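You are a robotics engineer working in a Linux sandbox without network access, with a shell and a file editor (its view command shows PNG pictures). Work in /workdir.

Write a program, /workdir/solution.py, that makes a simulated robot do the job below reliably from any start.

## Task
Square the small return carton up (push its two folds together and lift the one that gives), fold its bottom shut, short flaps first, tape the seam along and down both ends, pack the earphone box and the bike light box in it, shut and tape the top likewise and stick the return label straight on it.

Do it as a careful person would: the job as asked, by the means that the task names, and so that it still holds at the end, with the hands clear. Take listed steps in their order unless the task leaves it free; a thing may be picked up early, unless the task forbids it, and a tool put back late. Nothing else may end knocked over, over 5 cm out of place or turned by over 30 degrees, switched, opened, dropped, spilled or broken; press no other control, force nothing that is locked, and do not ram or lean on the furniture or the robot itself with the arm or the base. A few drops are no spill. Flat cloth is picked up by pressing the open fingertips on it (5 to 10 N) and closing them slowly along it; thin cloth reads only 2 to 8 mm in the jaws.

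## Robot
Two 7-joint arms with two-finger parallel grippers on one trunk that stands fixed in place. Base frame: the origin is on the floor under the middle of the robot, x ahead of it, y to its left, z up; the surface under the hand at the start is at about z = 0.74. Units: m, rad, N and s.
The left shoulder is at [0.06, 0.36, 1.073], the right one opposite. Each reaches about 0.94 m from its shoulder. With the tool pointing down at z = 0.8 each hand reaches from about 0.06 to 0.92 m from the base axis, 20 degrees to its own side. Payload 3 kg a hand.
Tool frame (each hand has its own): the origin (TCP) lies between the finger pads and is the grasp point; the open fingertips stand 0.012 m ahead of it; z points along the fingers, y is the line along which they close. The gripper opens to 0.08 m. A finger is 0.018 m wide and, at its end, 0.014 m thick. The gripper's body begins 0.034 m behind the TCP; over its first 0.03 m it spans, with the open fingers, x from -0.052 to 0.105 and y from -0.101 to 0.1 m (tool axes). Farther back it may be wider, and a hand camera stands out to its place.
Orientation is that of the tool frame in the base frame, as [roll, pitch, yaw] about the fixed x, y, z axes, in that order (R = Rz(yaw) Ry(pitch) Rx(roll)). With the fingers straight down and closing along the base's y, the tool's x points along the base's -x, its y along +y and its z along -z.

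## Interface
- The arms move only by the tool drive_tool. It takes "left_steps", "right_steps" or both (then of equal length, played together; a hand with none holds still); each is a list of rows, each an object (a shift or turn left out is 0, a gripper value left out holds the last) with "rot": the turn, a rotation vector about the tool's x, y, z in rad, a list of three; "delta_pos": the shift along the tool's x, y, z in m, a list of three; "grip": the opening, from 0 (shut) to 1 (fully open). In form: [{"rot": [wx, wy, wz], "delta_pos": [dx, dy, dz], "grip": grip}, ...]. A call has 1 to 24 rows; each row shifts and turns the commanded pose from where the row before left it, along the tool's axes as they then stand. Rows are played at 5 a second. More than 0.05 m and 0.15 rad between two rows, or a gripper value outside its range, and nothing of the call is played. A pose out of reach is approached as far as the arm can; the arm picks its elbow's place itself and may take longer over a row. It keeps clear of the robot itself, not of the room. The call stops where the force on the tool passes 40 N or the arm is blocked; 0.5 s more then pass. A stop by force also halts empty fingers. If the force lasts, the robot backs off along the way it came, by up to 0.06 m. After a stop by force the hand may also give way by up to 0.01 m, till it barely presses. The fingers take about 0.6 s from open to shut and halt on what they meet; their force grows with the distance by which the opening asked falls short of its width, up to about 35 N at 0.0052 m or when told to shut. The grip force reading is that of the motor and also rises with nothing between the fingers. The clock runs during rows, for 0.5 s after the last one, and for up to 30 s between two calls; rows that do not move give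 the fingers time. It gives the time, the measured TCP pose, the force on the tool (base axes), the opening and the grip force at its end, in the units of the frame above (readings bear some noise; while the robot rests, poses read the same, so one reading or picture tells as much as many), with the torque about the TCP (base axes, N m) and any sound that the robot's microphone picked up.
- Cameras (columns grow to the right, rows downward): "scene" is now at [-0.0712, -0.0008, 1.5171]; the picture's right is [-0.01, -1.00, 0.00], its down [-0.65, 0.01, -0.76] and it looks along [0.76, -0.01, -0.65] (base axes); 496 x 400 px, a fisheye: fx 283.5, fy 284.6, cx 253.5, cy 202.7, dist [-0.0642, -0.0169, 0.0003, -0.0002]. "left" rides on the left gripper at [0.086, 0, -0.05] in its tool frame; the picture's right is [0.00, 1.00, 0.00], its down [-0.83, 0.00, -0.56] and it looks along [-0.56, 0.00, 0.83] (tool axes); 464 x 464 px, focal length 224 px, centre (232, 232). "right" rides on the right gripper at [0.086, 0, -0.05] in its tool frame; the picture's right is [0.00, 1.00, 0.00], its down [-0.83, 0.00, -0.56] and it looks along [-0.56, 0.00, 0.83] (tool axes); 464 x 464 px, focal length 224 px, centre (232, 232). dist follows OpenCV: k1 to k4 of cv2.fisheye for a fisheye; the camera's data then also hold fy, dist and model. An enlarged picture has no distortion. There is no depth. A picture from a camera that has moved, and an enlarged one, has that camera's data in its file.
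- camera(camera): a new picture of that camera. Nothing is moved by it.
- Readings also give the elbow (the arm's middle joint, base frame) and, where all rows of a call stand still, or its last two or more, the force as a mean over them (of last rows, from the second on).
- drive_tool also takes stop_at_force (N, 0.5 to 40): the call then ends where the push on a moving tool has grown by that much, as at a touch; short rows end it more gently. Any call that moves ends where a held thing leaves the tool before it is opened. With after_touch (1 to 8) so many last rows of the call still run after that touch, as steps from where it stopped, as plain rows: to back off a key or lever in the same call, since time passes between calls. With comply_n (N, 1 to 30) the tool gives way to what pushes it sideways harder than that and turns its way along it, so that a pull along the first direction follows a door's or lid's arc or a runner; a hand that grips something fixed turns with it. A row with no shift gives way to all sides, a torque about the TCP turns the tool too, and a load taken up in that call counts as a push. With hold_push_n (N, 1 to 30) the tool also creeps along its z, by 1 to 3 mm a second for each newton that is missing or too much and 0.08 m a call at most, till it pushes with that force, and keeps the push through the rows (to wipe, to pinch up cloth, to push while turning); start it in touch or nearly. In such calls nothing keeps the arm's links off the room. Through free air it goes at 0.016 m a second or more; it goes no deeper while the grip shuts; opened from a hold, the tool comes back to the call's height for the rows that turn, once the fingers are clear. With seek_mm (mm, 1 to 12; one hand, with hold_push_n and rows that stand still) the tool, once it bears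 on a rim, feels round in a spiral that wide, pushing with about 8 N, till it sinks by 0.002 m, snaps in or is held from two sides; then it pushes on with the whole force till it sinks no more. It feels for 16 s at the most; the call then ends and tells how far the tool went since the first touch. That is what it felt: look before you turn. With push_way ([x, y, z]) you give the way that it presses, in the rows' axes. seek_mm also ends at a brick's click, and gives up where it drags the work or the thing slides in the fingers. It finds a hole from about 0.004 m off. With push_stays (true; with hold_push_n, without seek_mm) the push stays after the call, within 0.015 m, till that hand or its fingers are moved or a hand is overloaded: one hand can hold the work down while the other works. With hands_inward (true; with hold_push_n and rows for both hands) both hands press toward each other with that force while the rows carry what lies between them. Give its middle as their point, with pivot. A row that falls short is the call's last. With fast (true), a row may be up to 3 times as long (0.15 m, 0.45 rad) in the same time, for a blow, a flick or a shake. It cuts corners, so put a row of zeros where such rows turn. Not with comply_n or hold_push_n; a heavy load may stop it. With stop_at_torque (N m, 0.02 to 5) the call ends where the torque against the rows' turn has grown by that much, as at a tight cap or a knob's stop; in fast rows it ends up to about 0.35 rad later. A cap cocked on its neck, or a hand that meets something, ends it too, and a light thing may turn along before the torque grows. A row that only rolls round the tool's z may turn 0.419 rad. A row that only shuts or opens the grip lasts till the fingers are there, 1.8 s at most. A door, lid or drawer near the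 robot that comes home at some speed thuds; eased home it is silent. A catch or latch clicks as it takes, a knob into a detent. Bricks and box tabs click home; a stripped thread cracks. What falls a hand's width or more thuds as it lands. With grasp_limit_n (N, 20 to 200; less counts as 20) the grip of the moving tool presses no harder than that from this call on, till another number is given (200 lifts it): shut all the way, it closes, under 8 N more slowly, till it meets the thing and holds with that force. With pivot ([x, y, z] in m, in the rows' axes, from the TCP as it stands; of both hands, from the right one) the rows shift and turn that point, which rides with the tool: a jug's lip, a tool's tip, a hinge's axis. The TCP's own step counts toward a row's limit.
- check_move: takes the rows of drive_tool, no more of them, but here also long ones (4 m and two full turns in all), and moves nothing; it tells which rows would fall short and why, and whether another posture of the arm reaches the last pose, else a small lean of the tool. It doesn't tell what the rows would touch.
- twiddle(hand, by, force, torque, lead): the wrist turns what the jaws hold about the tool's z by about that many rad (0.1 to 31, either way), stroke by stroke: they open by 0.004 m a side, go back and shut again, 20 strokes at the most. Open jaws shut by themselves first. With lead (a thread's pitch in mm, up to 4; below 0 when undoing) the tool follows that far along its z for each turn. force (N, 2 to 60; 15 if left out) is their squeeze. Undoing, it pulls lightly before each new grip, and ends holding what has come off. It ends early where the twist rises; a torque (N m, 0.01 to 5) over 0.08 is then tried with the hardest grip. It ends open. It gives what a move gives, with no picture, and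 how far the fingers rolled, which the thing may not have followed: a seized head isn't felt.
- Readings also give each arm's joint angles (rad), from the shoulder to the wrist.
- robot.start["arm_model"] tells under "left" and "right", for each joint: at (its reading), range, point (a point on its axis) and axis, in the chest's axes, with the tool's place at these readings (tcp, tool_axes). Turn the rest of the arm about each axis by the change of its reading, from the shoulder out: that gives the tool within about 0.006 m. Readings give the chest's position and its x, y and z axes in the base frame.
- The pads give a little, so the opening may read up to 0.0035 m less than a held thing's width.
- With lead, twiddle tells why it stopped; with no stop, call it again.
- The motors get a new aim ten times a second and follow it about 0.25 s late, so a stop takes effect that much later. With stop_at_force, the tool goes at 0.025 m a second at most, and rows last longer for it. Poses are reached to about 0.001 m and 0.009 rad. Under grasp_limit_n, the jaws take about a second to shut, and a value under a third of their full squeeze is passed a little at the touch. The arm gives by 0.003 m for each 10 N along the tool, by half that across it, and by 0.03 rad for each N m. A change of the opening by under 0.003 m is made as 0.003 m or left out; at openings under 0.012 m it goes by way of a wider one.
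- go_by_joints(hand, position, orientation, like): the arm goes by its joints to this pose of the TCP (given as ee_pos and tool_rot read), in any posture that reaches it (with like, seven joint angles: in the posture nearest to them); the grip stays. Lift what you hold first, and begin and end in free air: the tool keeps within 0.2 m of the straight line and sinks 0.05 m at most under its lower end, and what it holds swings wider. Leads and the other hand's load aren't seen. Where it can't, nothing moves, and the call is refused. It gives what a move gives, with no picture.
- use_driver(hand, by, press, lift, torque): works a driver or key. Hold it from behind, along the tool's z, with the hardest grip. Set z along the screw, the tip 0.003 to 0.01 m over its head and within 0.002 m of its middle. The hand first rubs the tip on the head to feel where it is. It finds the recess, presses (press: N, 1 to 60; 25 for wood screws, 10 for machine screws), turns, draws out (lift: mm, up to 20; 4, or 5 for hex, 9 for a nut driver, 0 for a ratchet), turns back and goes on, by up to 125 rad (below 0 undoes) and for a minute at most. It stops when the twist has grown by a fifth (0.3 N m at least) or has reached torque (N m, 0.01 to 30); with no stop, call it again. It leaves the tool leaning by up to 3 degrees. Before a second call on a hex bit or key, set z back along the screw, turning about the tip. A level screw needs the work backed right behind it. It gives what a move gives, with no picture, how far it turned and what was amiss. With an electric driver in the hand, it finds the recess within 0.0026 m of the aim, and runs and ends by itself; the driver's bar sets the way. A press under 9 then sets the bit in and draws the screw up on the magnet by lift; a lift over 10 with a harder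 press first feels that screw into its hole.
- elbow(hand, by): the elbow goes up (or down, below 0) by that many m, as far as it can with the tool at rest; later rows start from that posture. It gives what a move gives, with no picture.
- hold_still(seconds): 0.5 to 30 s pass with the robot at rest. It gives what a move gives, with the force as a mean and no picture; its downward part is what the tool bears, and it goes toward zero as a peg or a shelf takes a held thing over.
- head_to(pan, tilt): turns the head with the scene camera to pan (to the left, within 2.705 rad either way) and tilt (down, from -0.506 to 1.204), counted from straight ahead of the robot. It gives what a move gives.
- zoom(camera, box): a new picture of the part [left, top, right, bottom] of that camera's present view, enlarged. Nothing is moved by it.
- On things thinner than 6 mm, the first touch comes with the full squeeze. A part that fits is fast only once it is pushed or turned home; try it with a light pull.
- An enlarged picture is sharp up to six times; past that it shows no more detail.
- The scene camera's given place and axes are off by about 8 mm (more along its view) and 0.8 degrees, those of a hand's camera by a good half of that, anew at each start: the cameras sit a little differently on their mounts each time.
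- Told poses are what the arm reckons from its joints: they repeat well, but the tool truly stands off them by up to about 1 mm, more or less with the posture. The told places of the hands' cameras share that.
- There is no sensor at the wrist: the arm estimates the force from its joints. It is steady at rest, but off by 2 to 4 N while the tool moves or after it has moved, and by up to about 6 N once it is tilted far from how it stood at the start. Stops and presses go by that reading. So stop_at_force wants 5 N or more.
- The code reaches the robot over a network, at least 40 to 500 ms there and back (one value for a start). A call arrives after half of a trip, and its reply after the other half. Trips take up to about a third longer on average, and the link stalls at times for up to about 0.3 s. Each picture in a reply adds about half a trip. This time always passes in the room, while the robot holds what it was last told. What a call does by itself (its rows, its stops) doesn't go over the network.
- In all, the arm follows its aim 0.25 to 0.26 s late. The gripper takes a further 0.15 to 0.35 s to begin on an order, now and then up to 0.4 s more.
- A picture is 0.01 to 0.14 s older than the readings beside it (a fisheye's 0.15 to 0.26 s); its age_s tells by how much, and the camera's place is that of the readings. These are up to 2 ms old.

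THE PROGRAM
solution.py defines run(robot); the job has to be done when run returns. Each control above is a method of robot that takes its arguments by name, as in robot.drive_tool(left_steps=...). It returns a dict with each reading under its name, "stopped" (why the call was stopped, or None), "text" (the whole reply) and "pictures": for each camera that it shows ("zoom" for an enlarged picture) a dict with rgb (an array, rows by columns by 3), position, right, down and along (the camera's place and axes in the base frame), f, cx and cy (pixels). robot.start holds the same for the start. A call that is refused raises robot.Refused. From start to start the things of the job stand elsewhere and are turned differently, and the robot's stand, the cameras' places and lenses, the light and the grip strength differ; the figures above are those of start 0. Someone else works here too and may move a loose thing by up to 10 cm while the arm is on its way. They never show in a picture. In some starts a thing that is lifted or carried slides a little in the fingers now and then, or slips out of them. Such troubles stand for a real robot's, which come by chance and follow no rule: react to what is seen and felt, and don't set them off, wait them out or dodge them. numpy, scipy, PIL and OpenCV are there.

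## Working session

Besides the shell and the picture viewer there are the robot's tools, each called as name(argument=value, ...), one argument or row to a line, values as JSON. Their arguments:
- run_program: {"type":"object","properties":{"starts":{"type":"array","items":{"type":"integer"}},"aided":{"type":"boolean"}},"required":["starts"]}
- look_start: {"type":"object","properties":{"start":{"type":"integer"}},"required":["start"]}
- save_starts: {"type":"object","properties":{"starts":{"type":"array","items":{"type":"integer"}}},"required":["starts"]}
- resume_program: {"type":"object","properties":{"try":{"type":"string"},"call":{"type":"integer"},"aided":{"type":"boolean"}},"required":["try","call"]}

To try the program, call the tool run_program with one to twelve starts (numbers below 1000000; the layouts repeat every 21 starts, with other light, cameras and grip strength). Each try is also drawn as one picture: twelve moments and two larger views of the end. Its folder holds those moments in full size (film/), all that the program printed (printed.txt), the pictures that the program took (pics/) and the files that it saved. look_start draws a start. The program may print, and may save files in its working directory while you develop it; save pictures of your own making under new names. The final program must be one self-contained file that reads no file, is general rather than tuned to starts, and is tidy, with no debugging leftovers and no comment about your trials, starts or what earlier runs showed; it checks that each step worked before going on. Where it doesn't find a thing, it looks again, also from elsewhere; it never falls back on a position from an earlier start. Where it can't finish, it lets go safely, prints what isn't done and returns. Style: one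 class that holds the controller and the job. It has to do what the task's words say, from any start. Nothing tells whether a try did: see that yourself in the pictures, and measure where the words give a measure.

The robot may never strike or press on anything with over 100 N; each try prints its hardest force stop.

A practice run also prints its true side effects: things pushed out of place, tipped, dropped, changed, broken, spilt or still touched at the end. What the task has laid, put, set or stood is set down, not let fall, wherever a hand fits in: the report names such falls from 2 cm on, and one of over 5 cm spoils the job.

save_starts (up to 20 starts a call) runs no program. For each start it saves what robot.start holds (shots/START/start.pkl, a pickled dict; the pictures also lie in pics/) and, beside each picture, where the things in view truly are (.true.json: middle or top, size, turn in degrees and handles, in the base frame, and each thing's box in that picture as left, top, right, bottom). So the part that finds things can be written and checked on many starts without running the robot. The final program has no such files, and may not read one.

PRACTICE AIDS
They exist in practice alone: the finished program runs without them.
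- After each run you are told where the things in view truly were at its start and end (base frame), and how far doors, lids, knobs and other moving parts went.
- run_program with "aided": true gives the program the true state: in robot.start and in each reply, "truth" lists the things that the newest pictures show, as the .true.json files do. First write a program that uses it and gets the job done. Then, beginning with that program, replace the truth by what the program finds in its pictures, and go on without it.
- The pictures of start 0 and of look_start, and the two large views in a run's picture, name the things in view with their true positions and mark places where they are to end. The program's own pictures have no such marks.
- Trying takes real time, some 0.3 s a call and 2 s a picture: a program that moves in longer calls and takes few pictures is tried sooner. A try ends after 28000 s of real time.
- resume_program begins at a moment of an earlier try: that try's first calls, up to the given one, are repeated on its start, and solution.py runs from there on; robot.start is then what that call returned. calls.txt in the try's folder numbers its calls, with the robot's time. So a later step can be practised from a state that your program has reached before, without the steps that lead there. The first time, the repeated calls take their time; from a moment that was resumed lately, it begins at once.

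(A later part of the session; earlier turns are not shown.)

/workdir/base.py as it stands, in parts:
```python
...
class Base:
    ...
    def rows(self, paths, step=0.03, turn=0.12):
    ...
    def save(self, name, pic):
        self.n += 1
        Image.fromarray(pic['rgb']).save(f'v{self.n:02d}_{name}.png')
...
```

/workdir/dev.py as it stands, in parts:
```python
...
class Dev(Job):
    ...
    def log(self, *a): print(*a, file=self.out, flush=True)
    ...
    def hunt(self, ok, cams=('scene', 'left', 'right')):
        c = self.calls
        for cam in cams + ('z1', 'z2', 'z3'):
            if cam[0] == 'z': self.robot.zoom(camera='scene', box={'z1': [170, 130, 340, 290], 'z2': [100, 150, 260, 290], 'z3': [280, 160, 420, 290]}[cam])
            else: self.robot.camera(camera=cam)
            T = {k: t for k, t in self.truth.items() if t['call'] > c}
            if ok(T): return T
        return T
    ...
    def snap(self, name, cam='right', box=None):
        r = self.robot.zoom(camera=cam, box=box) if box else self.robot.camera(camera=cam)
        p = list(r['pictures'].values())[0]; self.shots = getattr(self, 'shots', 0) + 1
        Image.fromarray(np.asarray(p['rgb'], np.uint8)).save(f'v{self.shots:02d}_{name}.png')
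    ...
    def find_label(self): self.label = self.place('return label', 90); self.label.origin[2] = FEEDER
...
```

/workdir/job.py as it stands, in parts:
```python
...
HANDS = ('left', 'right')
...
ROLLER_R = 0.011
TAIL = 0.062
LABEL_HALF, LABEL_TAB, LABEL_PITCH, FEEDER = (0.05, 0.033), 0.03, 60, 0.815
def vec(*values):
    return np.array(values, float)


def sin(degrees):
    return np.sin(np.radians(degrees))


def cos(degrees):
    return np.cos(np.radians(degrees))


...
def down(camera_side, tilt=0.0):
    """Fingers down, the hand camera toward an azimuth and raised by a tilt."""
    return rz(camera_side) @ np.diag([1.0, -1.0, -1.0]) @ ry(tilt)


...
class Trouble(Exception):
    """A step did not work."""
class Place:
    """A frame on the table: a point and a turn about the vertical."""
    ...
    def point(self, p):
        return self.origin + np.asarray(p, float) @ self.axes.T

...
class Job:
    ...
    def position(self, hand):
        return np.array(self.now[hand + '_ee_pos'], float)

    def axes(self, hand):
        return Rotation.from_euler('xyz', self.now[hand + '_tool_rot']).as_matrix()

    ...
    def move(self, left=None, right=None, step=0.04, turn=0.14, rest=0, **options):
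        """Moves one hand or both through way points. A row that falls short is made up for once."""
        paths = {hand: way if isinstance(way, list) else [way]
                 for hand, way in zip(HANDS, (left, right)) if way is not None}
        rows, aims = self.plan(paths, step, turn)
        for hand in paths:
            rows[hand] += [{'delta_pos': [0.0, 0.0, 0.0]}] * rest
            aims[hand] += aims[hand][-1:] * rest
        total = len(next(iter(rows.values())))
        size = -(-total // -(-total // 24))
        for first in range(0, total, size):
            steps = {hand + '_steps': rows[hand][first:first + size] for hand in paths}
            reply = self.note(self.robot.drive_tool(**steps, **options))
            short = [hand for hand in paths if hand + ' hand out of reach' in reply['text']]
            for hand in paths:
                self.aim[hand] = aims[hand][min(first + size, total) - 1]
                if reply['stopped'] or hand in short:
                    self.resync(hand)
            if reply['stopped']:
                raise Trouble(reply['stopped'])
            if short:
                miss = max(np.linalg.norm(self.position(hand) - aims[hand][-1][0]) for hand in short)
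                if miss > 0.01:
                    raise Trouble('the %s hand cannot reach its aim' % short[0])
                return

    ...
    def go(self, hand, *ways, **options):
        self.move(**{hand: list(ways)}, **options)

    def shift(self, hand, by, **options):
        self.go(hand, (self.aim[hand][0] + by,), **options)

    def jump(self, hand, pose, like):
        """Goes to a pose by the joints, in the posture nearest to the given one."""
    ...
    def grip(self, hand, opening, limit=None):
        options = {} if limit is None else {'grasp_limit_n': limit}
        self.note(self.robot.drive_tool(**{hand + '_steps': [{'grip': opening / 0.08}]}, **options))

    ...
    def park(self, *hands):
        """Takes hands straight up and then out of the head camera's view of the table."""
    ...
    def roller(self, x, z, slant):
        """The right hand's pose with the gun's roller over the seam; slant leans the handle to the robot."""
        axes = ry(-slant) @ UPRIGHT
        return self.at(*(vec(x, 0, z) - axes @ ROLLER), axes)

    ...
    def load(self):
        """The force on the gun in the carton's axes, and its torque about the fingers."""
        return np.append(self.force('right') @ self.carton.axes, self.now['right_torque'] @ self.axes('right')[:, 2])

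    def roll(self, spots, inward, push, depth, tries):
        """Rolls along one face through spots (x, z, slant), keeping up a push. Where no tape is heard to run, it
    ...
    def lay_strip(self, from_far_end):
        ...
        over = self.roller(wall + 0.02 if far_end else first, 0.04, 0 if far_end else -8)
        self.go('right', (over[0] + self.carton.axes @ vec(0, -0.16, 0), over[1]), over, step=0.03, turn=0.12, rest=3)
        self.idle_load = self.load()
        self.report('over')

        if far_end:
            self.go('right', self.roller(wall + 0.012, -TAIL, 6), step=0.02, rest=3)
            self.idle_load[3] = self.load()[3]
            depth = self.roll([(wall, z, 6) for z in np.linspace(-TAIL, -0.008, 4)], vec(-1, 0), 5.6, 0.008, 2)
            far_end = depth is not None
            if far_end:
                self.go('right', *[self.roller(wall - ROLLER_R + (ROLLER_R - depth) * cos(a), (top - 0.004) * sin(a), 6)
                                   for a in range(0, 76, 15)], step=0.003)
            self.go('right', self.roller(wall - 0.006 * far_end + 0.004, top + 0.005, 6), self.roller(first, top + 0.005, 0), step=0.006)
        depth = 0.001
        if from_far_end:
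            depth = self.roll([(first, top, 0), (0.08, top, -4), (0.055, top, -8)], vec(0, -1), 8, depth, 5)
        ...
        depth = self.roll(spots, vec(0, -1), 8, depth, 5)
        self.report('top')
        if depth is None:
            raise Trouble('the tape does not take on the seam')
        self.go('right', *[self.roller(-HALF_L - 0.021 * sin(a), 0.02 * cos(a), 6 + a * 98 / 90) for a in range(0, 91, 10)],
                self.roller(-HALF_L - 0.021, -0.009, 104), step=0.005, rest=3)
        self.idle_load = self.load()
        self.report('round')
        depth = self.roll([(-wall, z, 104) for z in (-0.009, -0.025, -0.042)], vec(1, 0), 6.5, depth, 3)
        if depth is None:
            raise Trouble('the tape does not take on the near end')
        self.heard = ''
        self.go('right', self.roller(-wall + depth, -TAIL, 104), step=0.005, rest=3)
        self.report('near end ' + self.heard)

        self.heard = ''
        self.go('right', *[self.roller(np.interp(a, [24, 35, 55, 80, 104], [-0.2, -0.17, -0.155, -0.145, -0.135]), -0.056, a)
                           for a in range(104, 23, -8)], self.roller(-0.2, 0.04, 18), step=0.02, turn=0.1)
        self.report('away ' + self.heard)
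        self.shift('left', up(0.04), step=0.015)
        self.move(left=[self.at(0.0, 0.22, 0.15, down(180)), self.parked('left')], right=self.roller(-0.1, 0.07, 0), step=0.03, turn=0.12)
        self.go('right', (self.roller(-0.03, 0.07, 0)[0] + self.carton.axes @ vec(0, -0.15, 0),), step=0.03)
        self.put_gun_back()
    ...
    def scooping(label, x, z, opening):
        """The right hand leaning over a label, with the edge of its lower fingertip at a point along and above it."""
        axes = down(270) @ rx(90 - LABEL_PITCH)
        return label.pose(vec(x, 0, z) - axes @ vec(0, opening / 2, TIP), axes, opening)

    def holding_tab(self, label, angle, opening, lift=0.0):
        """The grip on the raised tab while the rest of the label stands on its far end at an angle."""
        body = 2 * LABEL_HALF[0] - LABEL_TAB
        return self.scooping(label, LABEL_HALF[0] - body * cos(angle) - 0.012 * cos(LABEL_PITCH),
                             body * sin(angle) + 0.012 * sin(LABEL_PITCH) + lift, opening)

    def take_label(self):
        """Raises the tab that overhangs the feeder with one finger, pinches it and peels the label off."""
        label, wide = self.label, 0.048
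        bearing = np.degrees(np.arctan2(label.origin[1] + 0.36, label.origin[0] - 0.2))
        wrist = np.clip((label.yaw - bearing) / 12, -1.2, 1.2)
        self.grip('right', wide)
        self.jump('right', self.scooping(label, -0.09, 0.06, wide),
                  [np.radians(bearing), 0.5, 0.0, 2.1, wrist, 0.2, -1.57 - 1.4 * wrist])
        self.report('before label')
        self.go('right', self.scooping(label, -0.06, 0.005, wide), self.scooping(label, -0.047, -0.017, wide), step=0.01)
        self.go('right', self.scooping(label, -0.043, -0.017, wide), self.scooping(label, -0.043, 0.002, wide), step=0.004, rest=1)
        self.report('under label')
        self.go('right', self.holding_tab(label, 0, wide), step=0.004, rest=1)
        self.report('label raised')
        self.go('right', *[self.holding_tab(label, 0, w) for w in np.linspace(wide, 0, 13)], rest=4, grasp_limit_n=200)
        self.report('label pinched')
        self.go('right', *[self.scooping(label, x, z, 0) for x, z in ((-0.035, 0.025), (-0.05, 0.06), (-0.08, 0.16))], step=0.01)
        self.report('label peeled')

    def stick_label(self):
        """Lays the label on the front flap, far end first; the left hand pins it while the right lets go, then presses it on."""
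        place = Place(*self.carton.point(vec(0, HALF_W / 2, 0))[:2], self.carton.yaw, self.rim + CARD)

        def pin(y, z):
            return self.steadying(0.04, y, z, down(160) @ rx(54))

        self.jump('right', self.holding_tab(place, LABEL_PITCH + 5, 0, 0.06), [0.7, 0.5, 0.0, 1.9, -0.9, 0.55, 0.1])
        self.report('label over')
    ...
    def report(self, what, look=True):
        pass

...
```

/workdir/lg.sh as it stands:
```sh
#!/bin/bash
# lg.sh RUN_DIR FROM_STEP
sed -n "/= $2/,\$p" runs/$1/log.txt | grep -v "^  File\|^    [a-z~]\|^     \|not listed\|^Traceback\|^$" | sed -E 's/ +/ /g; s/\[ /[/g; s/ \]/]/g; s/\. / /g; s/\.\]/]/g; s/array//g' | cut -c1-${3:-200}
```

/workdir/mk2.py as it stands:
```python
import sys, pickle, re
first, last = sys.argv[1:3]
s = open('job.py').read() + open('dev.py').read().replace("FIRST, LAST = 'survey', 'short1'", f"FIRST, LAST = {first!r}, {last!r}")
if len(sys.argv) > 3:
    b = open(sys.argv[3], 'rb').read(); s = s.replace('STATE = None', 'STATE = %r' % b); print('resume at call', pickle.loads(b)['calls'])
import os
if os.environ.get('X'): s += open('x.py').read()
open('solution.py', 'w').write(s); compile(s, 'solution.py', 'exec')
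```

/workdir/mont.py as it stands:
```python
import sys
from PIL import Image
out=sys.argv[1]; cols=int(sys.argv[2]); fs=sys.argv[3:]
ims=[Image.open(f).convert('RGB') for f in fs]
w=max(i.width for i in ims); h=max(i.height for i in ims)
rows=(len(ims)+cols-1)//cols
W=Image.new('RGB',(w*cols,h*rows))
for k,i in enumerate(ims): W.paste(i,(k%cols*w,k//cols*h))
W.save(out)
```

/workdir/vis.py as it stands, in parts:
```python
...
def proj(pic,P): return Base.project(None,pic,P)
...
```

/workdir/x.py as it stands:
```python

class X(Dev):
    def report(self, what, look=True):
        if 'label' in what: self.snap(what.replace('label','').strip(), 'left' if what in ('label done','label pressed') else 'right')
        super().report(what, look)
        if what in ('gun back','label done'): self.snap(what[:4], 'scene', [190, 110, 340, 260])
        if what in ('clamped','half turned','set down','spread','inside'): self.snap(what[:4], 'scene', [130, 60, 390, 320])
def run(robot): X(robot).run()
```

View /workdir/tmp/m.png

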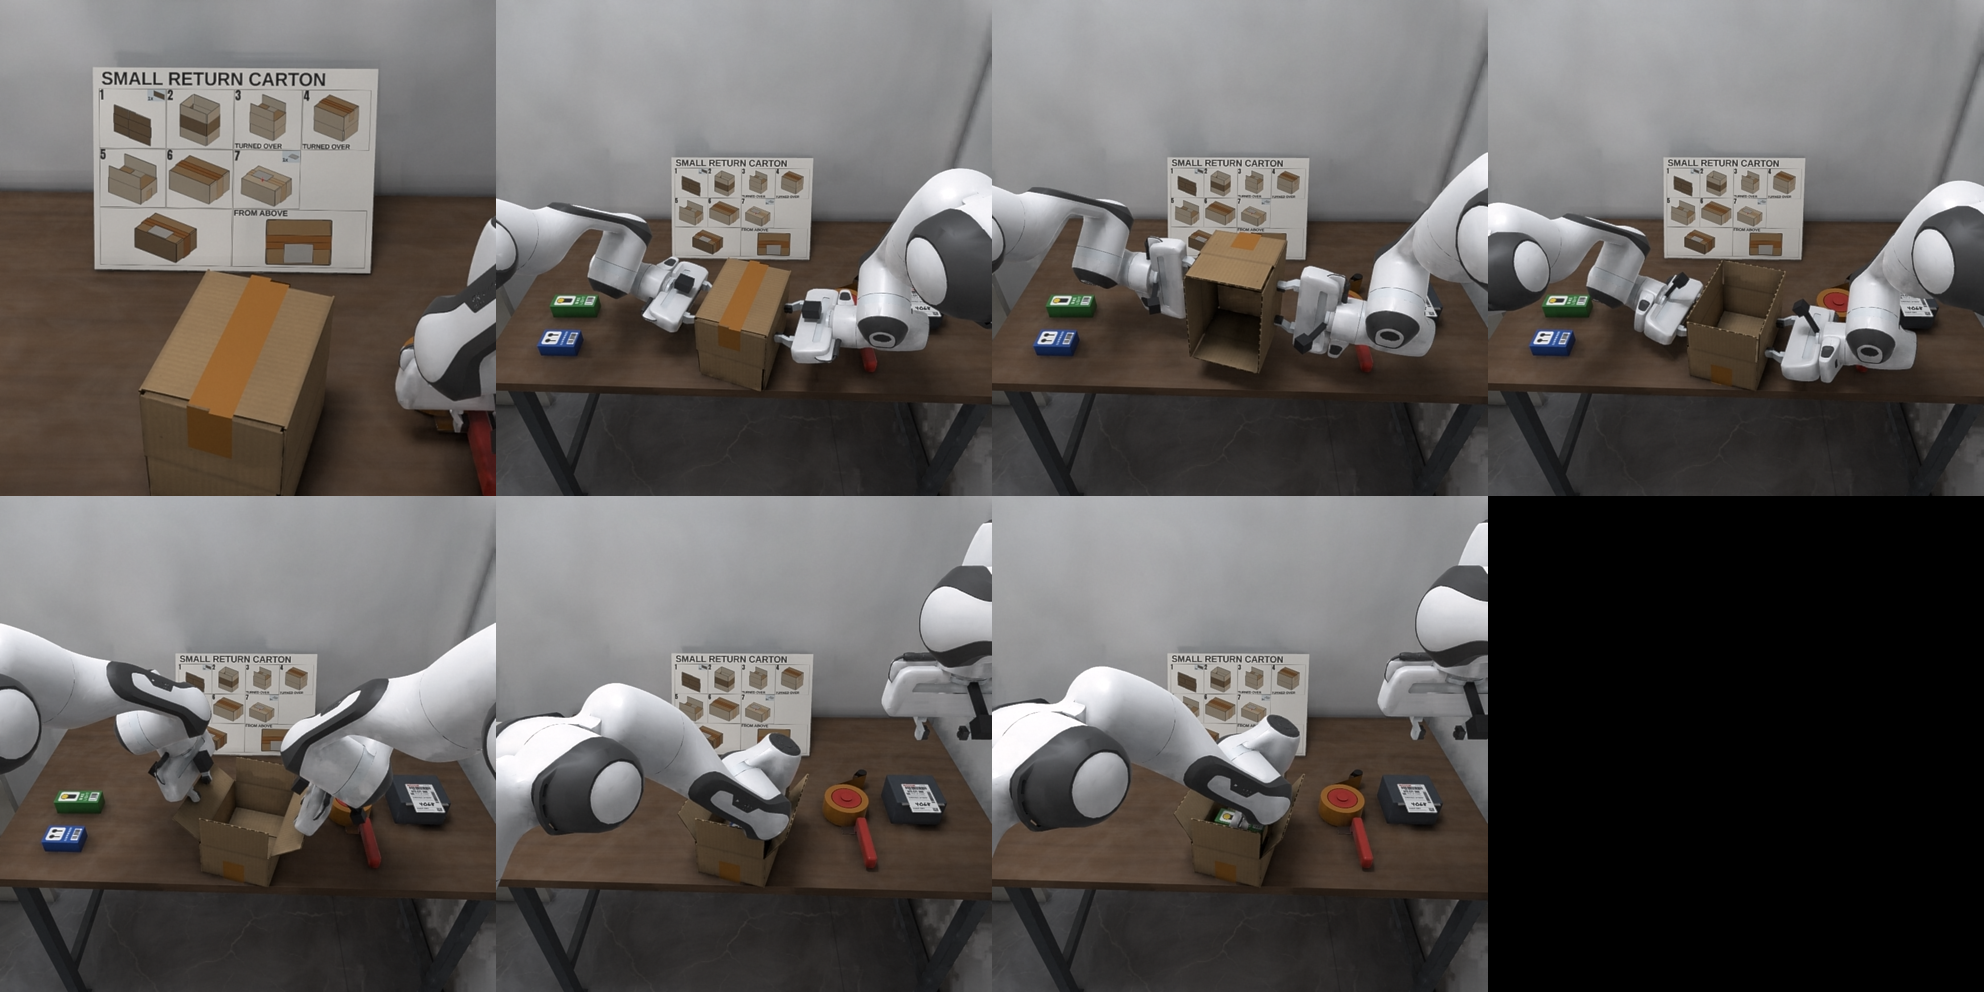

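```bash
cd /workdir && grep -l "left the tool" runs/*/*.txt; grep -h -B3 "left the tool" runs/04[1-9]*/log.txt runs/05*/log.txt | grep -v "^  File\|^    [a-z]\|^     " | cut -c1-150; awk '/^### 25[3-6] /,/left_grip_width/' runs/057_start3/text.txt | grep "###\|clock\|left_ee\|width\|stopped"; awk '/^### 14[01] /,/right_grip_width/' runs/057_start13/text.txt | grep "###\|clock\|right_ee\|right_tool\|stopped"
```

```text
runs/028_start3/printed.txt
runs/042_start3/log.txt
runs/042_start3/printed.txt
runs/042_start4/log.txt
runs/042_start4/printed.txt
runs/044_start4/log.txt
runs/044_start4/printed.txt
runs/044_start4/text.txt
runs/057_start13/log.txt
runs/057_start13/printed.txt
runs/057_start13/text.txt
runs/057_start3/log.txt
runs/057_start3/printed.txt
runs/057_start3/text.txt
===== prepare call 8 clock 4.1
[19 #16] staged earphone box: l e[-0.8  0.2  0.1] F[-0.  1. -1.] w80.0 r e[-0.1  0.8 -0.2] F[0. 1. 1.] w80.0 |  in[0.653, 0.105, 0.818][([0.63, 0.445,
   !! 19 left hand out of reach, approached as far as the arm can: row 7 (row 7: the arm is stretched; short by 0.004 m and 0.0 rad)
   !! 21 stopped in row 4 (left hand): the held thing left the tool; the commanded pose is now the measured one
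--
    ~~~~~~~~~^^^^^^^^^^^^^^^^^^^^^^^^^^^^^^^^^
<run_path>.Trouble: stopped in row 4 (left hand): the held thing left the tool; the commanded pose is now the measured one
--
['bike light box', 'carton', 'earphone box', 'front bottom flap', 'inside', 'left bottom flap', 'left wall', 'return label']
elbow -0.3851 [array([ 0.07, -0.36,  0.06,  2.22,  0.02,  1.28,  0.12]), array([ 0.32, -0.37, -0.16,  2.23, -0.06,  1.28,  0.19])]
===== prepare call 8 clock 3.8
   !! 12 stopped in row 3 (left hand): the held thing left the tool; the commanded pose is now the measured one
--
    ~~~~~~~~~^^^^^^^^^^^^^^^^^^^^^^^^^^^^^^^^^
<run_path>.Trouble: stopped in row 3 (left hand): the held thing left the tool; the commanded pose is now the measured one
--
elbow -0.385 [array([ 0.07, -0.37,  0.06,  2.23,  0.02,  1.28,  0.12]), array([ 0.32, -0.37, -0.16,  2.23, -0.06,  1.28,  0.19])]
===== prepare call 8 clock 4.5
[24 #19] staged earphone box: l e[ 0.  0. -0.] F[ 0. -0. -1.] w80.1 r e[-0.1  0.5 -0.5] F[ 0. -2. -1.] w80.1 |  in[0.615, 0.2, 0.818][([0.63, 0.522, 0
   !! 26 stopped in row 1 (left hand): the held thing left the tool; the commanded pose is now the measured one
--
===== tape1 call 132 clock 229.8
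carton [ 0.638 -0.005  0.   ] -18.1 moved [-2.3 -1.2]
[243 #139] gun: l e[ 1.1 -1.3  7.4] F[-1.  0. 13.] w79.2 r e[-0.8  1.5  1.3] F[-1.  0. -1.] w22.0 T[ 0.13 -0.09  0.01] | bb=88 fb=88.1 lb=89.6 lw=87.7
   !! 141 stopped in row 14 (right hand): the held thing left the tool; the commanded pose is now the measured one
--
    ~~~~~~~~~^^^^^^^^^^^^^^^^^^^^^^^^^^^^^^^^^
<run_path>.Trouble: stopped in row 14 (right hand): the held thing left the tool; the commanded pose is now the measured one
--
[448 #248] packed: l e[ 1.3  0.4 -0.7] F[ 0.  1. -0.] w74.5 r e[ 0.6  0.9 -1. ] F[1. 1. 1.] w49.9 | bb=90.2 bt=-28.6 fb=90.2 ft=-28.7 lb=89.9 lw=87.4 
carton [0.641  0.0003 0.    ] -17.5 moved [0.7 0.2]
   !! 256 heard: thud
   !! 256 stopped in row 15 (left hand): the held thing left the tool; the commanded pose is now the measured one
### 253 drive_tool {'left_steps': 7} 
 clock: 454.5
left_ee_pos: [0.7575, 0.4497, 0.7822]
left_grip_width: 0.0796
### 254 drive_tool {'left_steps': 1, 'grasp_limit_n': 20} 
 clock: 457.3
left_ee_pos: [0.7577, 0.4496, 0.7813]
left_grip_width: 0.0449
### 255 drive_tool {'left_steps': 3} 
 clock: 458.6
left_ee_pos: [0.7572, 0.4498, 0.8318]
left_grip_width: 0.0449
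### 256 drive_tool {'left_steps': 22} 
 clock: 462.2
left_ee_pos: [0.6705, 0.2225, 0.9791]
left_grip_width: 0.0281
### 140 camera {'camera': 'scene'} 
### 141 drive_tool {'right_steps': 14} 
 clock: 246.9
right_ee_pos: [0.6483, -0.1892, 0.8491]
right_tool_rot: [2.855, -0.366, 2.875]
```

```bash
cd /workdir && python3 - <<'E'
s=open('job.py').read()
s=s.replace('''        depth = self.roll([(-wall, z, 104) for z in (-0.009, -0.025, -0.042)], vec(1, 0), 6.5, depth, 3)
        if depth is None:
            raise Trouble('the tape does not take on the near end')
        self.heard = ''
        self.go('right', self.roller(-wall + depth, -TAIL, 104), step=0.005, rest=3)
        self.report('near end ' + self.heard)
''','''        depth = self.roll([(-wall, z, 104) for z in (-0.009, -0.03)], vec(1, 0), 6.5, depth, 3)
        if depth is None:
            raise Trouble('the tape does not take on the near end')
        for z in np.arange(-0.034, -0.07, -0.004):
            self.heard = ''
            self.go('right', self.roller(-wall + depth, z, 104), step=0.005, rest=2)
            self.report('near end %.3f ' % z + self.heard, False)
''')
s=s.replace('''            steps = {hand + '_steps': rows[hand][first:first + size] for hand in paths}
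''','''            steps = {hand + '_steps': rows[hand][first:first + size] for hand in paths}
            resting = {hand: (self.position(hand), self.axes(hand)) for hand in HANDS if hand not in paths}
''')
s=s.replace('''            if reply['stopped']:
                raise Trouble(reply['stopped'])
            if short:''','''            if reply['stopped']:
                self.aim.update(resting)
                raise Trouble(reply['stopped'])
            if short:''')
open('job.py','w').write(s)
E
X=1 python3 mk2.py tape2 label runs/057_start3/after_long2.pkl
```

```text
resume at call 321
```

resume_program(
  try="057_start3",
  call=321,
  aided=true,
)

```text
start 3: the program ran to its end; ended at 733 s after 88 calls; force stops 0; side effects: none; picture: runs/058_start3/film.png
truly, at the start (base frame, m): earphone box middle [0.612, 0.407, 0.757], turned 27.0 degrees; small return carton inside top [0.653, 0.105, 0.818], turned -90.0 degrees; bike light box middle [0.892, 0.083, 0.76], turned -93.0 degrees; return label middle [0.738, -0.425, 0.815], turned -90.0 degrees; red tape gun middle [0.719, -0.262, 0.769], turned 0.0 degrees; small return carton back bottom flap middle [0.609, -0.045, 0.751], turned to 0.0 degrees (shut 90.0, open 0.0); small return carton back wall middle [0.695, -0.045, 0.751], turned to 178.0 degrees (shut 90.0, open 0.0); small return carton left bottom flap middle [0.613, 0.14, 0.748], turned to 0.0 degrees (shut 90.0, open 0.0); small return carton back top flap middle [0.781, -0.045, 0.751], turned to 0.0 degrees (shut 90.0, open 0.0); small return carton front bottom flap middle [0.609, 0.105, 0.742], turned to 0.0 degrees (shut 90.0, open 0.0); label feeder middle [0.771, -0.425, 0.777], turned -90.0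 degrees; small return carton left wall middle [0.695, 0.14, 0.748], turned to 2.0 degrees (shut 90.0, open 0.0); small return carton left top flap middle [0.777, 0.14, 0.748], turned to 0.0 degrees (shut 90.0, open 0.0); small return carton front top flap middle [0.781, 0.105, 0.742], turned to 0.0 degrees (shut 90.0, open 0.0)
truly, at the end (base frame, m): small return carton middle [0.664, 0.074, 0.79], turned -19.0 degrees; earphone box middle [0.642, 0.002, 0.76], turned -19.0 degrees; small return carton inside top [0.638, 0.002, 0.748], turned -19.0 degrees; bike light box middle [0.64, 0.002, 0.797], turned -19.0 degrees; return label middle [0.751, -0.427, 0.816], turned -90.0 degrees; label feeder middle [0.771, -0.425, 0.777], turned -90.0 degrees; red tape gun middle [0.719, -0.262, 0.769], turned 0.0 degrees; small return carton back wall middle [0.618, -0.072, 0.79], turned to 92.2 degrees (shut 90.0, open 0.0); small return carton back top flap middle [0.631, -0.036, 0.838], turned to 90.1 degrees (shut 90.0, open 0.0); small return carton right wall middle [0.746, -0.036, 0.79], turned to 87.8 degrees (shut 90.0, open 0.0); small return carton right top flap middle [0.71, -0.025, 0.834], turned to 89.9 degrees (shut 90.0, open 0.0); small return carton back bottom flap middle [0.631, -0.036, 0.742], turned to 90.0 degrees (shut 90.0, open 0.0); small return carton left top flap middle [0.572, 0.027, 0.834], turned to 89.9 degrees (shut 90.0, open 0.0); small return carton front top flap middle [0.651, 0.038, 0.838], turned to 90.2 degrees (shut 90.0, open 0.0)
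truly, parts that move: small return carton back bottom flap turns from 90 (shut) to 0 (open) degrees: 0 at the start, -2.3 to 90.3 on the way, 90 at the end; small return carton back wall turns from 90 (shut) to 0 (open) degrees: 178 at the start, 45 to 178 on the way, 92.2 at the end; small return carton left bottom flap turns from 90 (shut) to 0 (open) degrees: 0 at the start, -0.8 to 122.5 on the way, 89.7 at the end; small return carton back top flap turns from 90 (shut) to 0 (open) degrees: 0 at the start, -52.4 to 90.2 on the way, 90.1 at the end; small return carton front bottom flap turns from 90 (shut) to 0 (open) degrees: 0 at the start, -1.7 to 90.3 on the way, 90 at the end; small return carton left wall turns from 90 (shut) to 0 (open) degrees: 2 at the start, 2 to 135 on the way, 87.8 at the end; small return carton left top flap turns from 90 (shut) to 0 (open) degrees: 0 at the start, -0.2 to 112.5 on the way, 89.9 at the end; small return carton front top flap turns from 90 (shut) to 0 (open) degrees: 0 at the start, -52.5 to 90.2 on the way, 90.2 at the end
FAILED in label Trouble('stopped in row 6 (right hand): the held thing left the tool; the commanded pose is now the measured one')
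```

```bash
cd /workdir; ./lg.sh 058_start3 tape2 400 | sed -E 's/ l e\[[^]]*\] F\[[^]]*\] w[0-9.]*//; s/bb=.*\| d/d/; s/in\[.*//' | cut -c1-190 | grep -v "roll \[-\?0.0\|steadied\|far part"; python3 mont.py tmp/m.png 3 runs/058_start3/v0*.png
```

```text
===== tape2 call 322 clock 578.0
carton [0.6388 0.0015 0] -19.9 moved [-0.6 -0.3]
[589 #329] gun: r e[0.1 -0.2 0.1] F[2 0 2] w21.8 T[-0.04 0.17 -0.02] | d[-0.3 -0.1] 0.0 
[596 #333] raised: r e[-0.2 -1.2 -0.1] F[2 -2 -7] w21.8 T[-0.17 0.89 -0.15] | d[-0.3 -0.1] 0.0 
[601 #335] over: r e[0.3 -1.8 -0.3] F[1 -4 -6] w21.8 T[0.1 0.7 -0.01] | d[-0.3 -0.1] 0.0 
[606 #338] press 0.0080 5.1: r e[2.6 -2.5 0.8] F[6 -3 -8] w21.8 T[0.06 0.88 -0.95]
[608 #339] roll [0.124 -0.044 6] 0.0080 4.5 heard: rip, snap, rip: r e[2.6 -2 0.2] F[8 0 -6] w21.8 T[0.47 0.68 -0.83]
[610 #340] roll [0.124 -0.026 6] 0.0090 5.4 heard: rip: r e[2.2 -2.2 0.7] F[6 -3 -6] w22.2 T[0.07 0.87 -1.01]
[612 #341] roll [0.124 -0.008 6] 0.0091 6.2 heard: rip: r e[2 -1.9 0.3] F[7 -3 -8] w22.2 T[0.02 0.92 -1.16]
[617 #344] press 0.0010 6.2: r e[0.3 -1.5 0.9] F[0 -2 -0] w21.8 T[0.03 0.57 -0.07]
[618 #345] press 0.0017 8.9: r e[0.1 -1.7 1.3] F[1 -2 2] w21.8 T[0.04 0.57 -0.06]
[630 #353] press 0.0019 3.7: r e[-0.4 -1.4 1.2] F[2 -1 -3] w21.8 T[0.31 0.76 0.17]
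[632 #354] press 0.0036 7.0: r e[-0 -1.4 2.8] F[3 -2 1] w21.8 T[0.37 0.75 0.48]
[647 #359] roll [-0.106 0.014 6] 0.0032 7.6 heard: rip: r e[-0.9 -1.4 2.3] F[2 -3 1] w21.8 T[0.21 0.71 -0.05]
[647 #359] top: r e[-0.9 -1.4 2.3] F[2 -3 1] w21.8 T[0.21 0.71 -0.05] | d[-0.3 -0.1] 0.0 
[667 #364] round: r e[-1.1 -1.4 -0.2] F[0 -3 -6] w21.8 T[-0.63 -0.11 0.12] | d[-0.3 -0.1] 0.0 
[669 #366] press 0.0033 7.1: r e[-4.2 -1.5 0] F[-7 -4 -7] w21.8 T[-0.89 -0.41 0.02]
[671 #367] roll [-0.124 -0.03 104] 0.0033 4.8 heard: rip: r e[-4.2 -1.4 -0.3] F[-5 -2 -5] w21.8 T[-0.54 -0.01 -0.24]
[672 #368] near end -0.034 : r e[-4.4 -1.2 -0.4] F[-8 -2 -5] w21.8 T[-0.81 -0.03 -0.31]
[674 #369] near end -0.038 : r e[-4.1 -1 0.2] F[-9 -2 -3] w21.8 T[-0.62 0.01 -0.14]
[675 #370] near end -0.042 : r e[-3.9 -1.7 -0.3] F[-7 -2 -4] w21.8 T[-0.69 -0.03 -0.08]
[676 #371] near end -0.046 heard: rip: r e[-4 -1.5 0] F[-6 -3 -4] w21.8 T[-0.64 0.03 -0.07]
[677 #372] near end -0.050 : r e[-3.8 -2 -0.5] F[-5 -3 -5] w21.8 T[-0.77 -0.03 -0.07]
[678 #373] near end -0.054 heard: snap, rip: r e[-4 -2.1 0.1] F[-6 -4 -5] w21.8 T[-0.62 -0.12 -0.07]
[680 #374] near end -0.058 : r e[-3.9 -1.4 0] F[-6 -2 -5] w21.8 T[-0.63 -0.1 -0.14]
[681 #375] near end -0.062 : r e[-3.8 -1.6 -0.4] F[-6 -3 -5] w21.8 T[-0.53 -0.17 -0.25]
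[682 #376] near end -0.066 heard: rip: r e[-3.8 -1.9 -0.4] F[-5 -3 -4] w21.8 T[-0.47 0.25 -0.15]
[689 #378] away heard: snap: r e[-1.2 -1 -1.1] F[1 -2 -7] w21.8 T[0.03 0.97 0.02] | d[1.9 0.2] 0.5 
[705 #385] gun back: r e[0 -0.3 0.2] F[2 3 -1] w21.8 T[0.09 0.57 -0] | d[1.5 0.2] 0.5 
elbow -0.4251 [([0.08, -0.36, 0.05, 2.22, 0.02, 1.28, 0.12]), ([0.28, -0.37, -0.13, 2.22, -0.05, 1.28, 0.18])]
===== label call 392 clock 713.0
carton [0.6403 0.0012 0] -19.3 moved [1.5 0.2]
[719 #396] before label: r e[0 0 0] F[0 2 0] w47.2 | d[1.3 -0.2] 0.0 L[0.738, -0.425, 0.815] -90.0 0 [0.814, 0.816] 
[724 #400] under label: r e[0.2 0.7 0.4] F[1 -0 -0] w47.2 | d[1.3 -0.2] 0.0 L[0.739, -0.425, 0.822] -90.0 0 [0.815, 0.828] 
[726 #403] label raised: r e[-0.2 0.8 0.6] F[-0 -2 2] w47.2 | d[1.3 -0.2] 0.0 L[0.755, -0.425, 0.826] -90.0 13 [0.815, 0.837] 
[731 #406] label pinched: r e[2.6 1.1 8.6] F[0 0 7] w1.2 | d[1.3 -0.2] 0.0 L[0.747, -0.425, 0.839] -90.0 48 [0.815, 0.864] 
 !! 408 stopped in row 6 (right hand): the held thing left the tool; the commanded pose is now the measured one
n.py", line 848, in label
<run_path>.Trouble: stopped in row 6 (right hand): the held thing left the tool; the commanded pose is now the measured one
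[733 #408] failed: r e[0 0 0] F[2 -0 -0] w0.0 | d[1.3 -0.2] 0.0 
```

View /workdir/tmp/m.png

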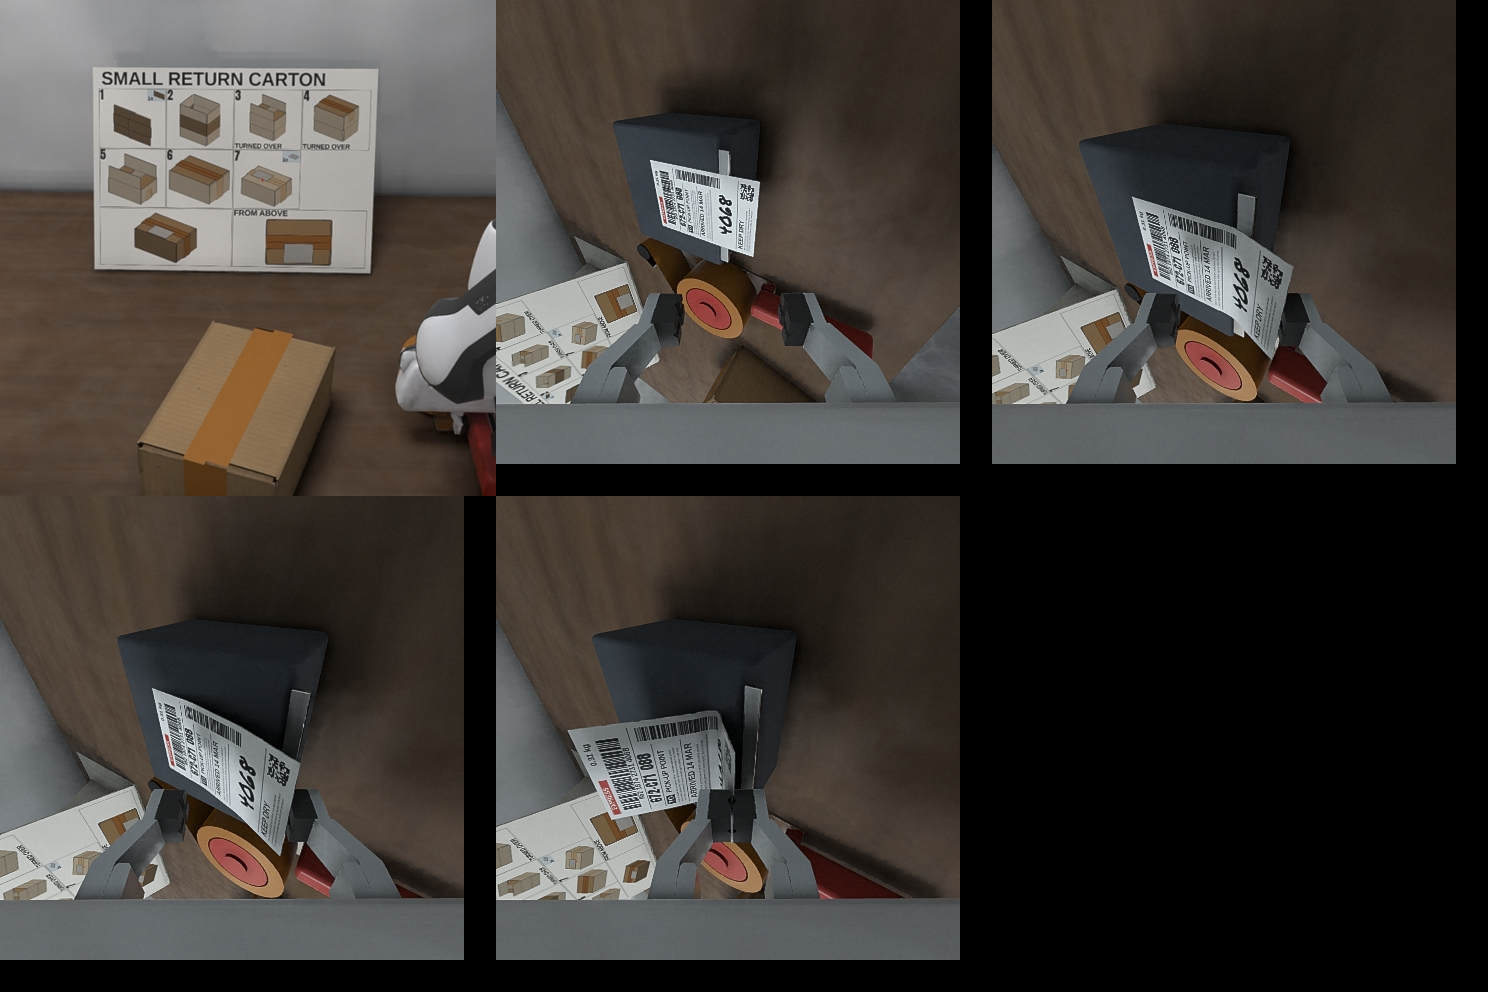

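```bash
cd /workdir && ls runs/057_start3/pics | grep -i zoom | head -30 | tr '\n' ' '; du -sh runs; grep -n "zoom" runs/057_start3/text.txt | head -20 | cut -c1-100; cat runs/057_start3/pics/$(ls runs/057_start3/pics | grep -i "zoom.json" | head -1)
```

```text
006_zoom.json 006_zoom.png 007_zoom.json 007_zoom.png 008_zoom.json 008_zoom.png 046_zoom.json 046_zoom.png 047_zoom.json 047_zoom.png 048_zoom.json 048_zoom.png 213_zoom.json 213_zoom.png 224_zoom.json 224_zoom.png 229_zoom.json 229_zoom.png 235_zoom.json 235_zoom.png 246_zoom.json 246_zoom.png 264_zoom.json 264_zoom.png 289_zoom.json 289_zoom.png 572M	runs
51:### 6 zoom {'camera': 'scene', 'box': [170, 130, 340, 290]} 
53:### 7 zoom {'camera': 'scene', 'box': [100, 150, 260, 290]} 
55:### 8 zoom {'camera': 'scene', 'box': [280, 160, 420, 290]} 
584:### 39 zoom {'camera': 'scene', 'box': [170, 130, 340, 290]} 
586:### 40 zoom {'camera': 'scene', 'box': [100, 150, 260, 290]} 
588:### 41 zoom {'camera': 'scene', 'box': [280, 160, 420, 290]} 
3346:### 195 zoom {'camera': 'scene', 'box': [190, 110, 340, 260]} 
3535:### 206 zoom {'camera': 'scene', 'box': [130, 60, 390, 320]} 
3591:### 211 zoom {'camera': 'scene', 'box': [130, 60, 390, 320]} 
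3670:### 217 zoom {'camera': 'scene', 'box': [130, 60, 390, 320]} 
3858:### 228 zoom {'camera': 'scene', 'box': [130, 60, 390, 320]} 
4164:### 246 zoom {'camera': 'scene', 'box': [130, 60, 390, 320]} 
4567:### 271 zoom {'camera': 'scene', 'box': [130, 60, 390, 320]} 
{"position": [-0.0698, 0.003, 1.5201], "right": [0.0319, -0.9995, 0.0], "down": [-0.621, -0.0198, -0.7836], "along": [0.7832, 0.025, -0.6213], "f": 764.5, "cx": 243.1, "cy": 225.0, "age_s": 0.179}
```

```bash
cd /workdir && cat > tmp/t1.py <<'E'
import sys; sys.path.insert(0,'/workdir')
import vis, numpy as np, cv2
from job import *
from PIL import Image
def face(pic,O,U,Vv,nu,nv,res=.0005):
    a,b=np.meshgrid(np.arange(nu)*res,np.arange(nv)*res); P=O+a[...,None]*U+b[...,None]*Vv
    uv=vis.proj(pic,P).astype(np.float32)-.5; im=cv2.remap(pic['rgb'],uv[...,0],uv[...,1],cv2.INTER_CUBIC)
    for k in range(0,nv,20): cv2.line(im,(0,k),(12,k),(255,255,0),1)
    return im
c=Place(.6445,.0015,-16.3); pic=vis.load('runs/057_start3/pics/213_zoom.png')
A=face(pic,c.point(vec(-.1135,.1,.932)),c.axes@vec(0,-1,0),vec(0,0,-1),400,280)
c=Place(.6403,.0003,-17.5); pic=vis.load('runs/057_start3/pics/235_zoom.png')
B=face(pic,c.point(vec(-.1135,.1,.86)),c.axes@vec(0,-1,0),vec(0,0,-1),400,280)
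Image.fromarray(np.hstack([A,B])).resize((1600,560)).save('tmp/m.png')
E
python3 tmp/t1.py
```

```text
(no output)
```

View /workdir/tmp/m.png

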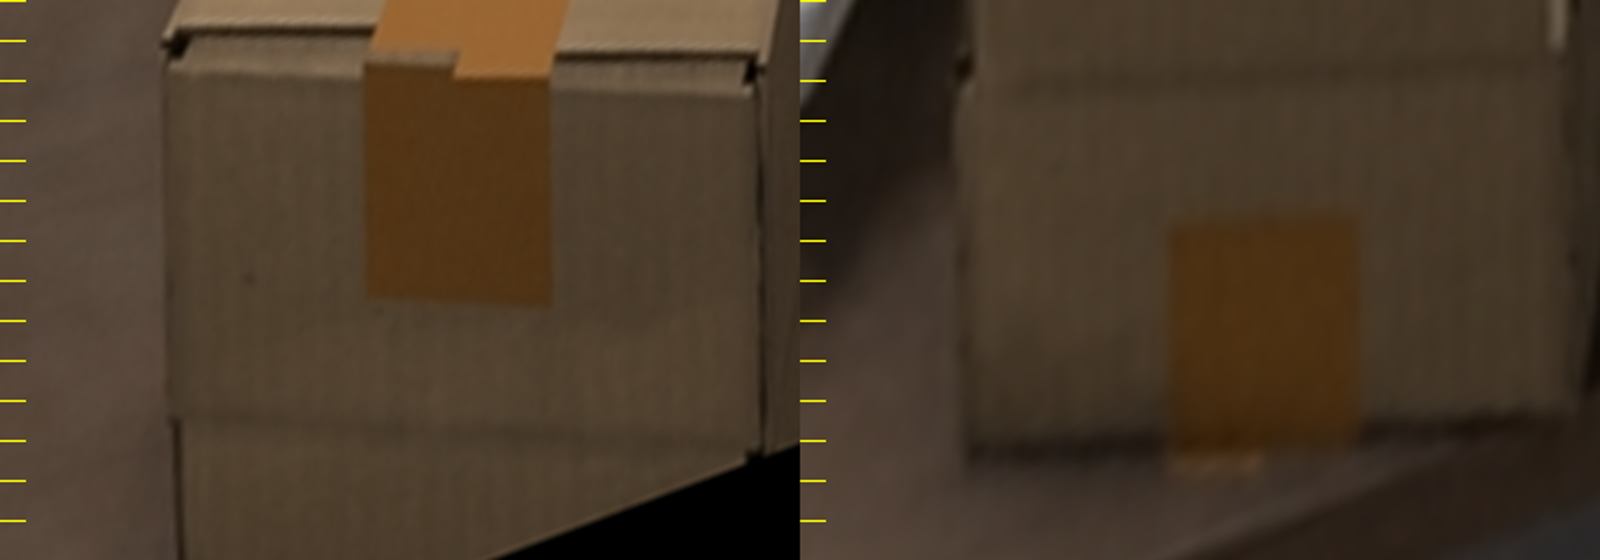

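```bash
cd /workdir && python3 - <<'E'
s=open('job.py').read()
a=s.index("        depth = self.roll([(-wall, z, 104) for z in (-0.009, -0.03)]")
b=s.index("        self.heard = ''\n        self.go('right', *[self.roller(np.interp(a, [24")
s=s[:a]+'''        if self.roll([(-wall, z, 104) for z in (-0.009, -0.033, -TAIL)], vec(1, 0), 6.5, depth, 3) is None:
            raise Trouble('the tape does not take on the near end')
'''+s[b:]
s=s.replace("TAIL = 0.062","TAIL = 0.056").replace("for z in np.linspace(-TAIL, -0.008, 4)]","for z in (-TAIL, -0.033, -0.009)]")
a=s.index("    def holding_tab(self")
b=s.index("    def stick_label(self")
s=s[:a]+'''    def holding_tab(self, label, angle, opening, lift=0.0):
        """The grip on the raised tab while the rest of the label stands on its far end at an angle."""
        body = 2 * LABEL_HALF[0] - LABEL_TAB
        return self.scooping(label, LABEL_HALF[0] - body * cos(angle) - 0.01 * cos(LABEL_PITCH),
                             body * sin(angle) + 0.01 * sin(LABEL_PITCH) + lift, opening)

    def take_label(self):
        """Raises the tab that overhangs the feeder with one finger, pinches it and peels the label off."""
        label, wide = self.label, 0.06

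        def raising(angle, opening, back=0.0):
            edge = vec(LABEL_TAB - LABEL_HALF[0] - 0.028 * cos(angle) - back, 0.028 * sin(angle))
            return self.scooping(label, *(edge + 0.019 * vec(cos(LABEL_PITCH), -sin(LABEL_PITCH))), opening)

        bearing = np.degrees(np.arctan2(label.origin[1] + 0.36, label.origin[0] - 0.2))
        wrist = np.clip((label.yaw - bearing) / 12, -1.2, 1.2)
        self.grip('right', wide)
        self.jump('right', self.scooping(label, -0.09, 0.06, wide),
                  [np.radians(bearing), 0.5, 0.0, 2.1, wrist, 0.2, -1.57 - 1.4 * wrist])
        self.report('before label')
        self.go('right', self.scooping(label, -0.064, 0.005, wide), raising(-10, wide, 0.009), step=0.01)
        self.go('right', raising(-10, wide), step=0.004, rest=1)
        self.report('under label')
        self.go('right', *[raising(a, wide) for a in range(-5, 31, 5)], rest=1)
        self.report('label half')
        self.go('right', *[raising(a, wide) for a in range(35, LABEL_PITCH + 1, 5)], rest=1)
        self.report('label raised')
        self.go('right', *[raising(LABEL_PITCH, w) for w in np.linspace(wide, 0, 16)], rest=4, grasp_limit_n=200)
        self.report('label pinched')
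        self.go('right', *[self.scooping(label, x, z, 0) for x, z in ((-0.035, 0.025), (-0.05, 0.06), (-0.08, 0.16))], step=0.01)
        self.report('label peeled')

'''+s[b:]
open('job.py','w').write(s)
E
cat > x.py <<'E'

class X(Dev):
    def report(self, what, look=True):
        if 'label' in what: self.snap(what.replace('label','').strip(), 'right', [132,200,332,400] if 'peel' not in what else None)
        super().report(what, look)
    def run(self):
        self.park(*HANDS); self.hunt(lambda T: 'return label' in T); self.find_label()
        err = {26: .003, 35: -.003}.get(round(self.label.yaw), 0); self.log('err', err, self.label.origin, self.label.yaw)
        self.label.origin = self.label.point(vec(err, 0, 0))
        try: self.take_label()
        except Trouble as t: self.log(t); self.report('label failed')
        self.log(self.elbow, self.now['right_joint angles'])
        for k in range(4):
            p = vec(.55 + .02 * k, -.2, 1.05 + .02 * k); self.jump('right', (p, down(270 - 20 * k)), [.3, 0, 0, 2.2, 0, 1, -1.2]); m = self.position('right') - p; acc = []
            for d in (vec(.01, .01, .01), vec(-.01, -.01, -.01), vec(.01, -.01, .01), vec(-.01, .01, -.01)):
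                self.shift('right', d); self.shift('right', -d, step=.004, rest=3); acc.append(self.position('right') - p)
            self.log('after jump', (m * 1000).round(1), 'mean', (np.mean(acc, 0) * 1000).round(1))
            if err or self.label.yaw: break
def run(robot): X(robot).run()
E
X=1 python3 mk2.py survey label
```

```text
(no output)
```

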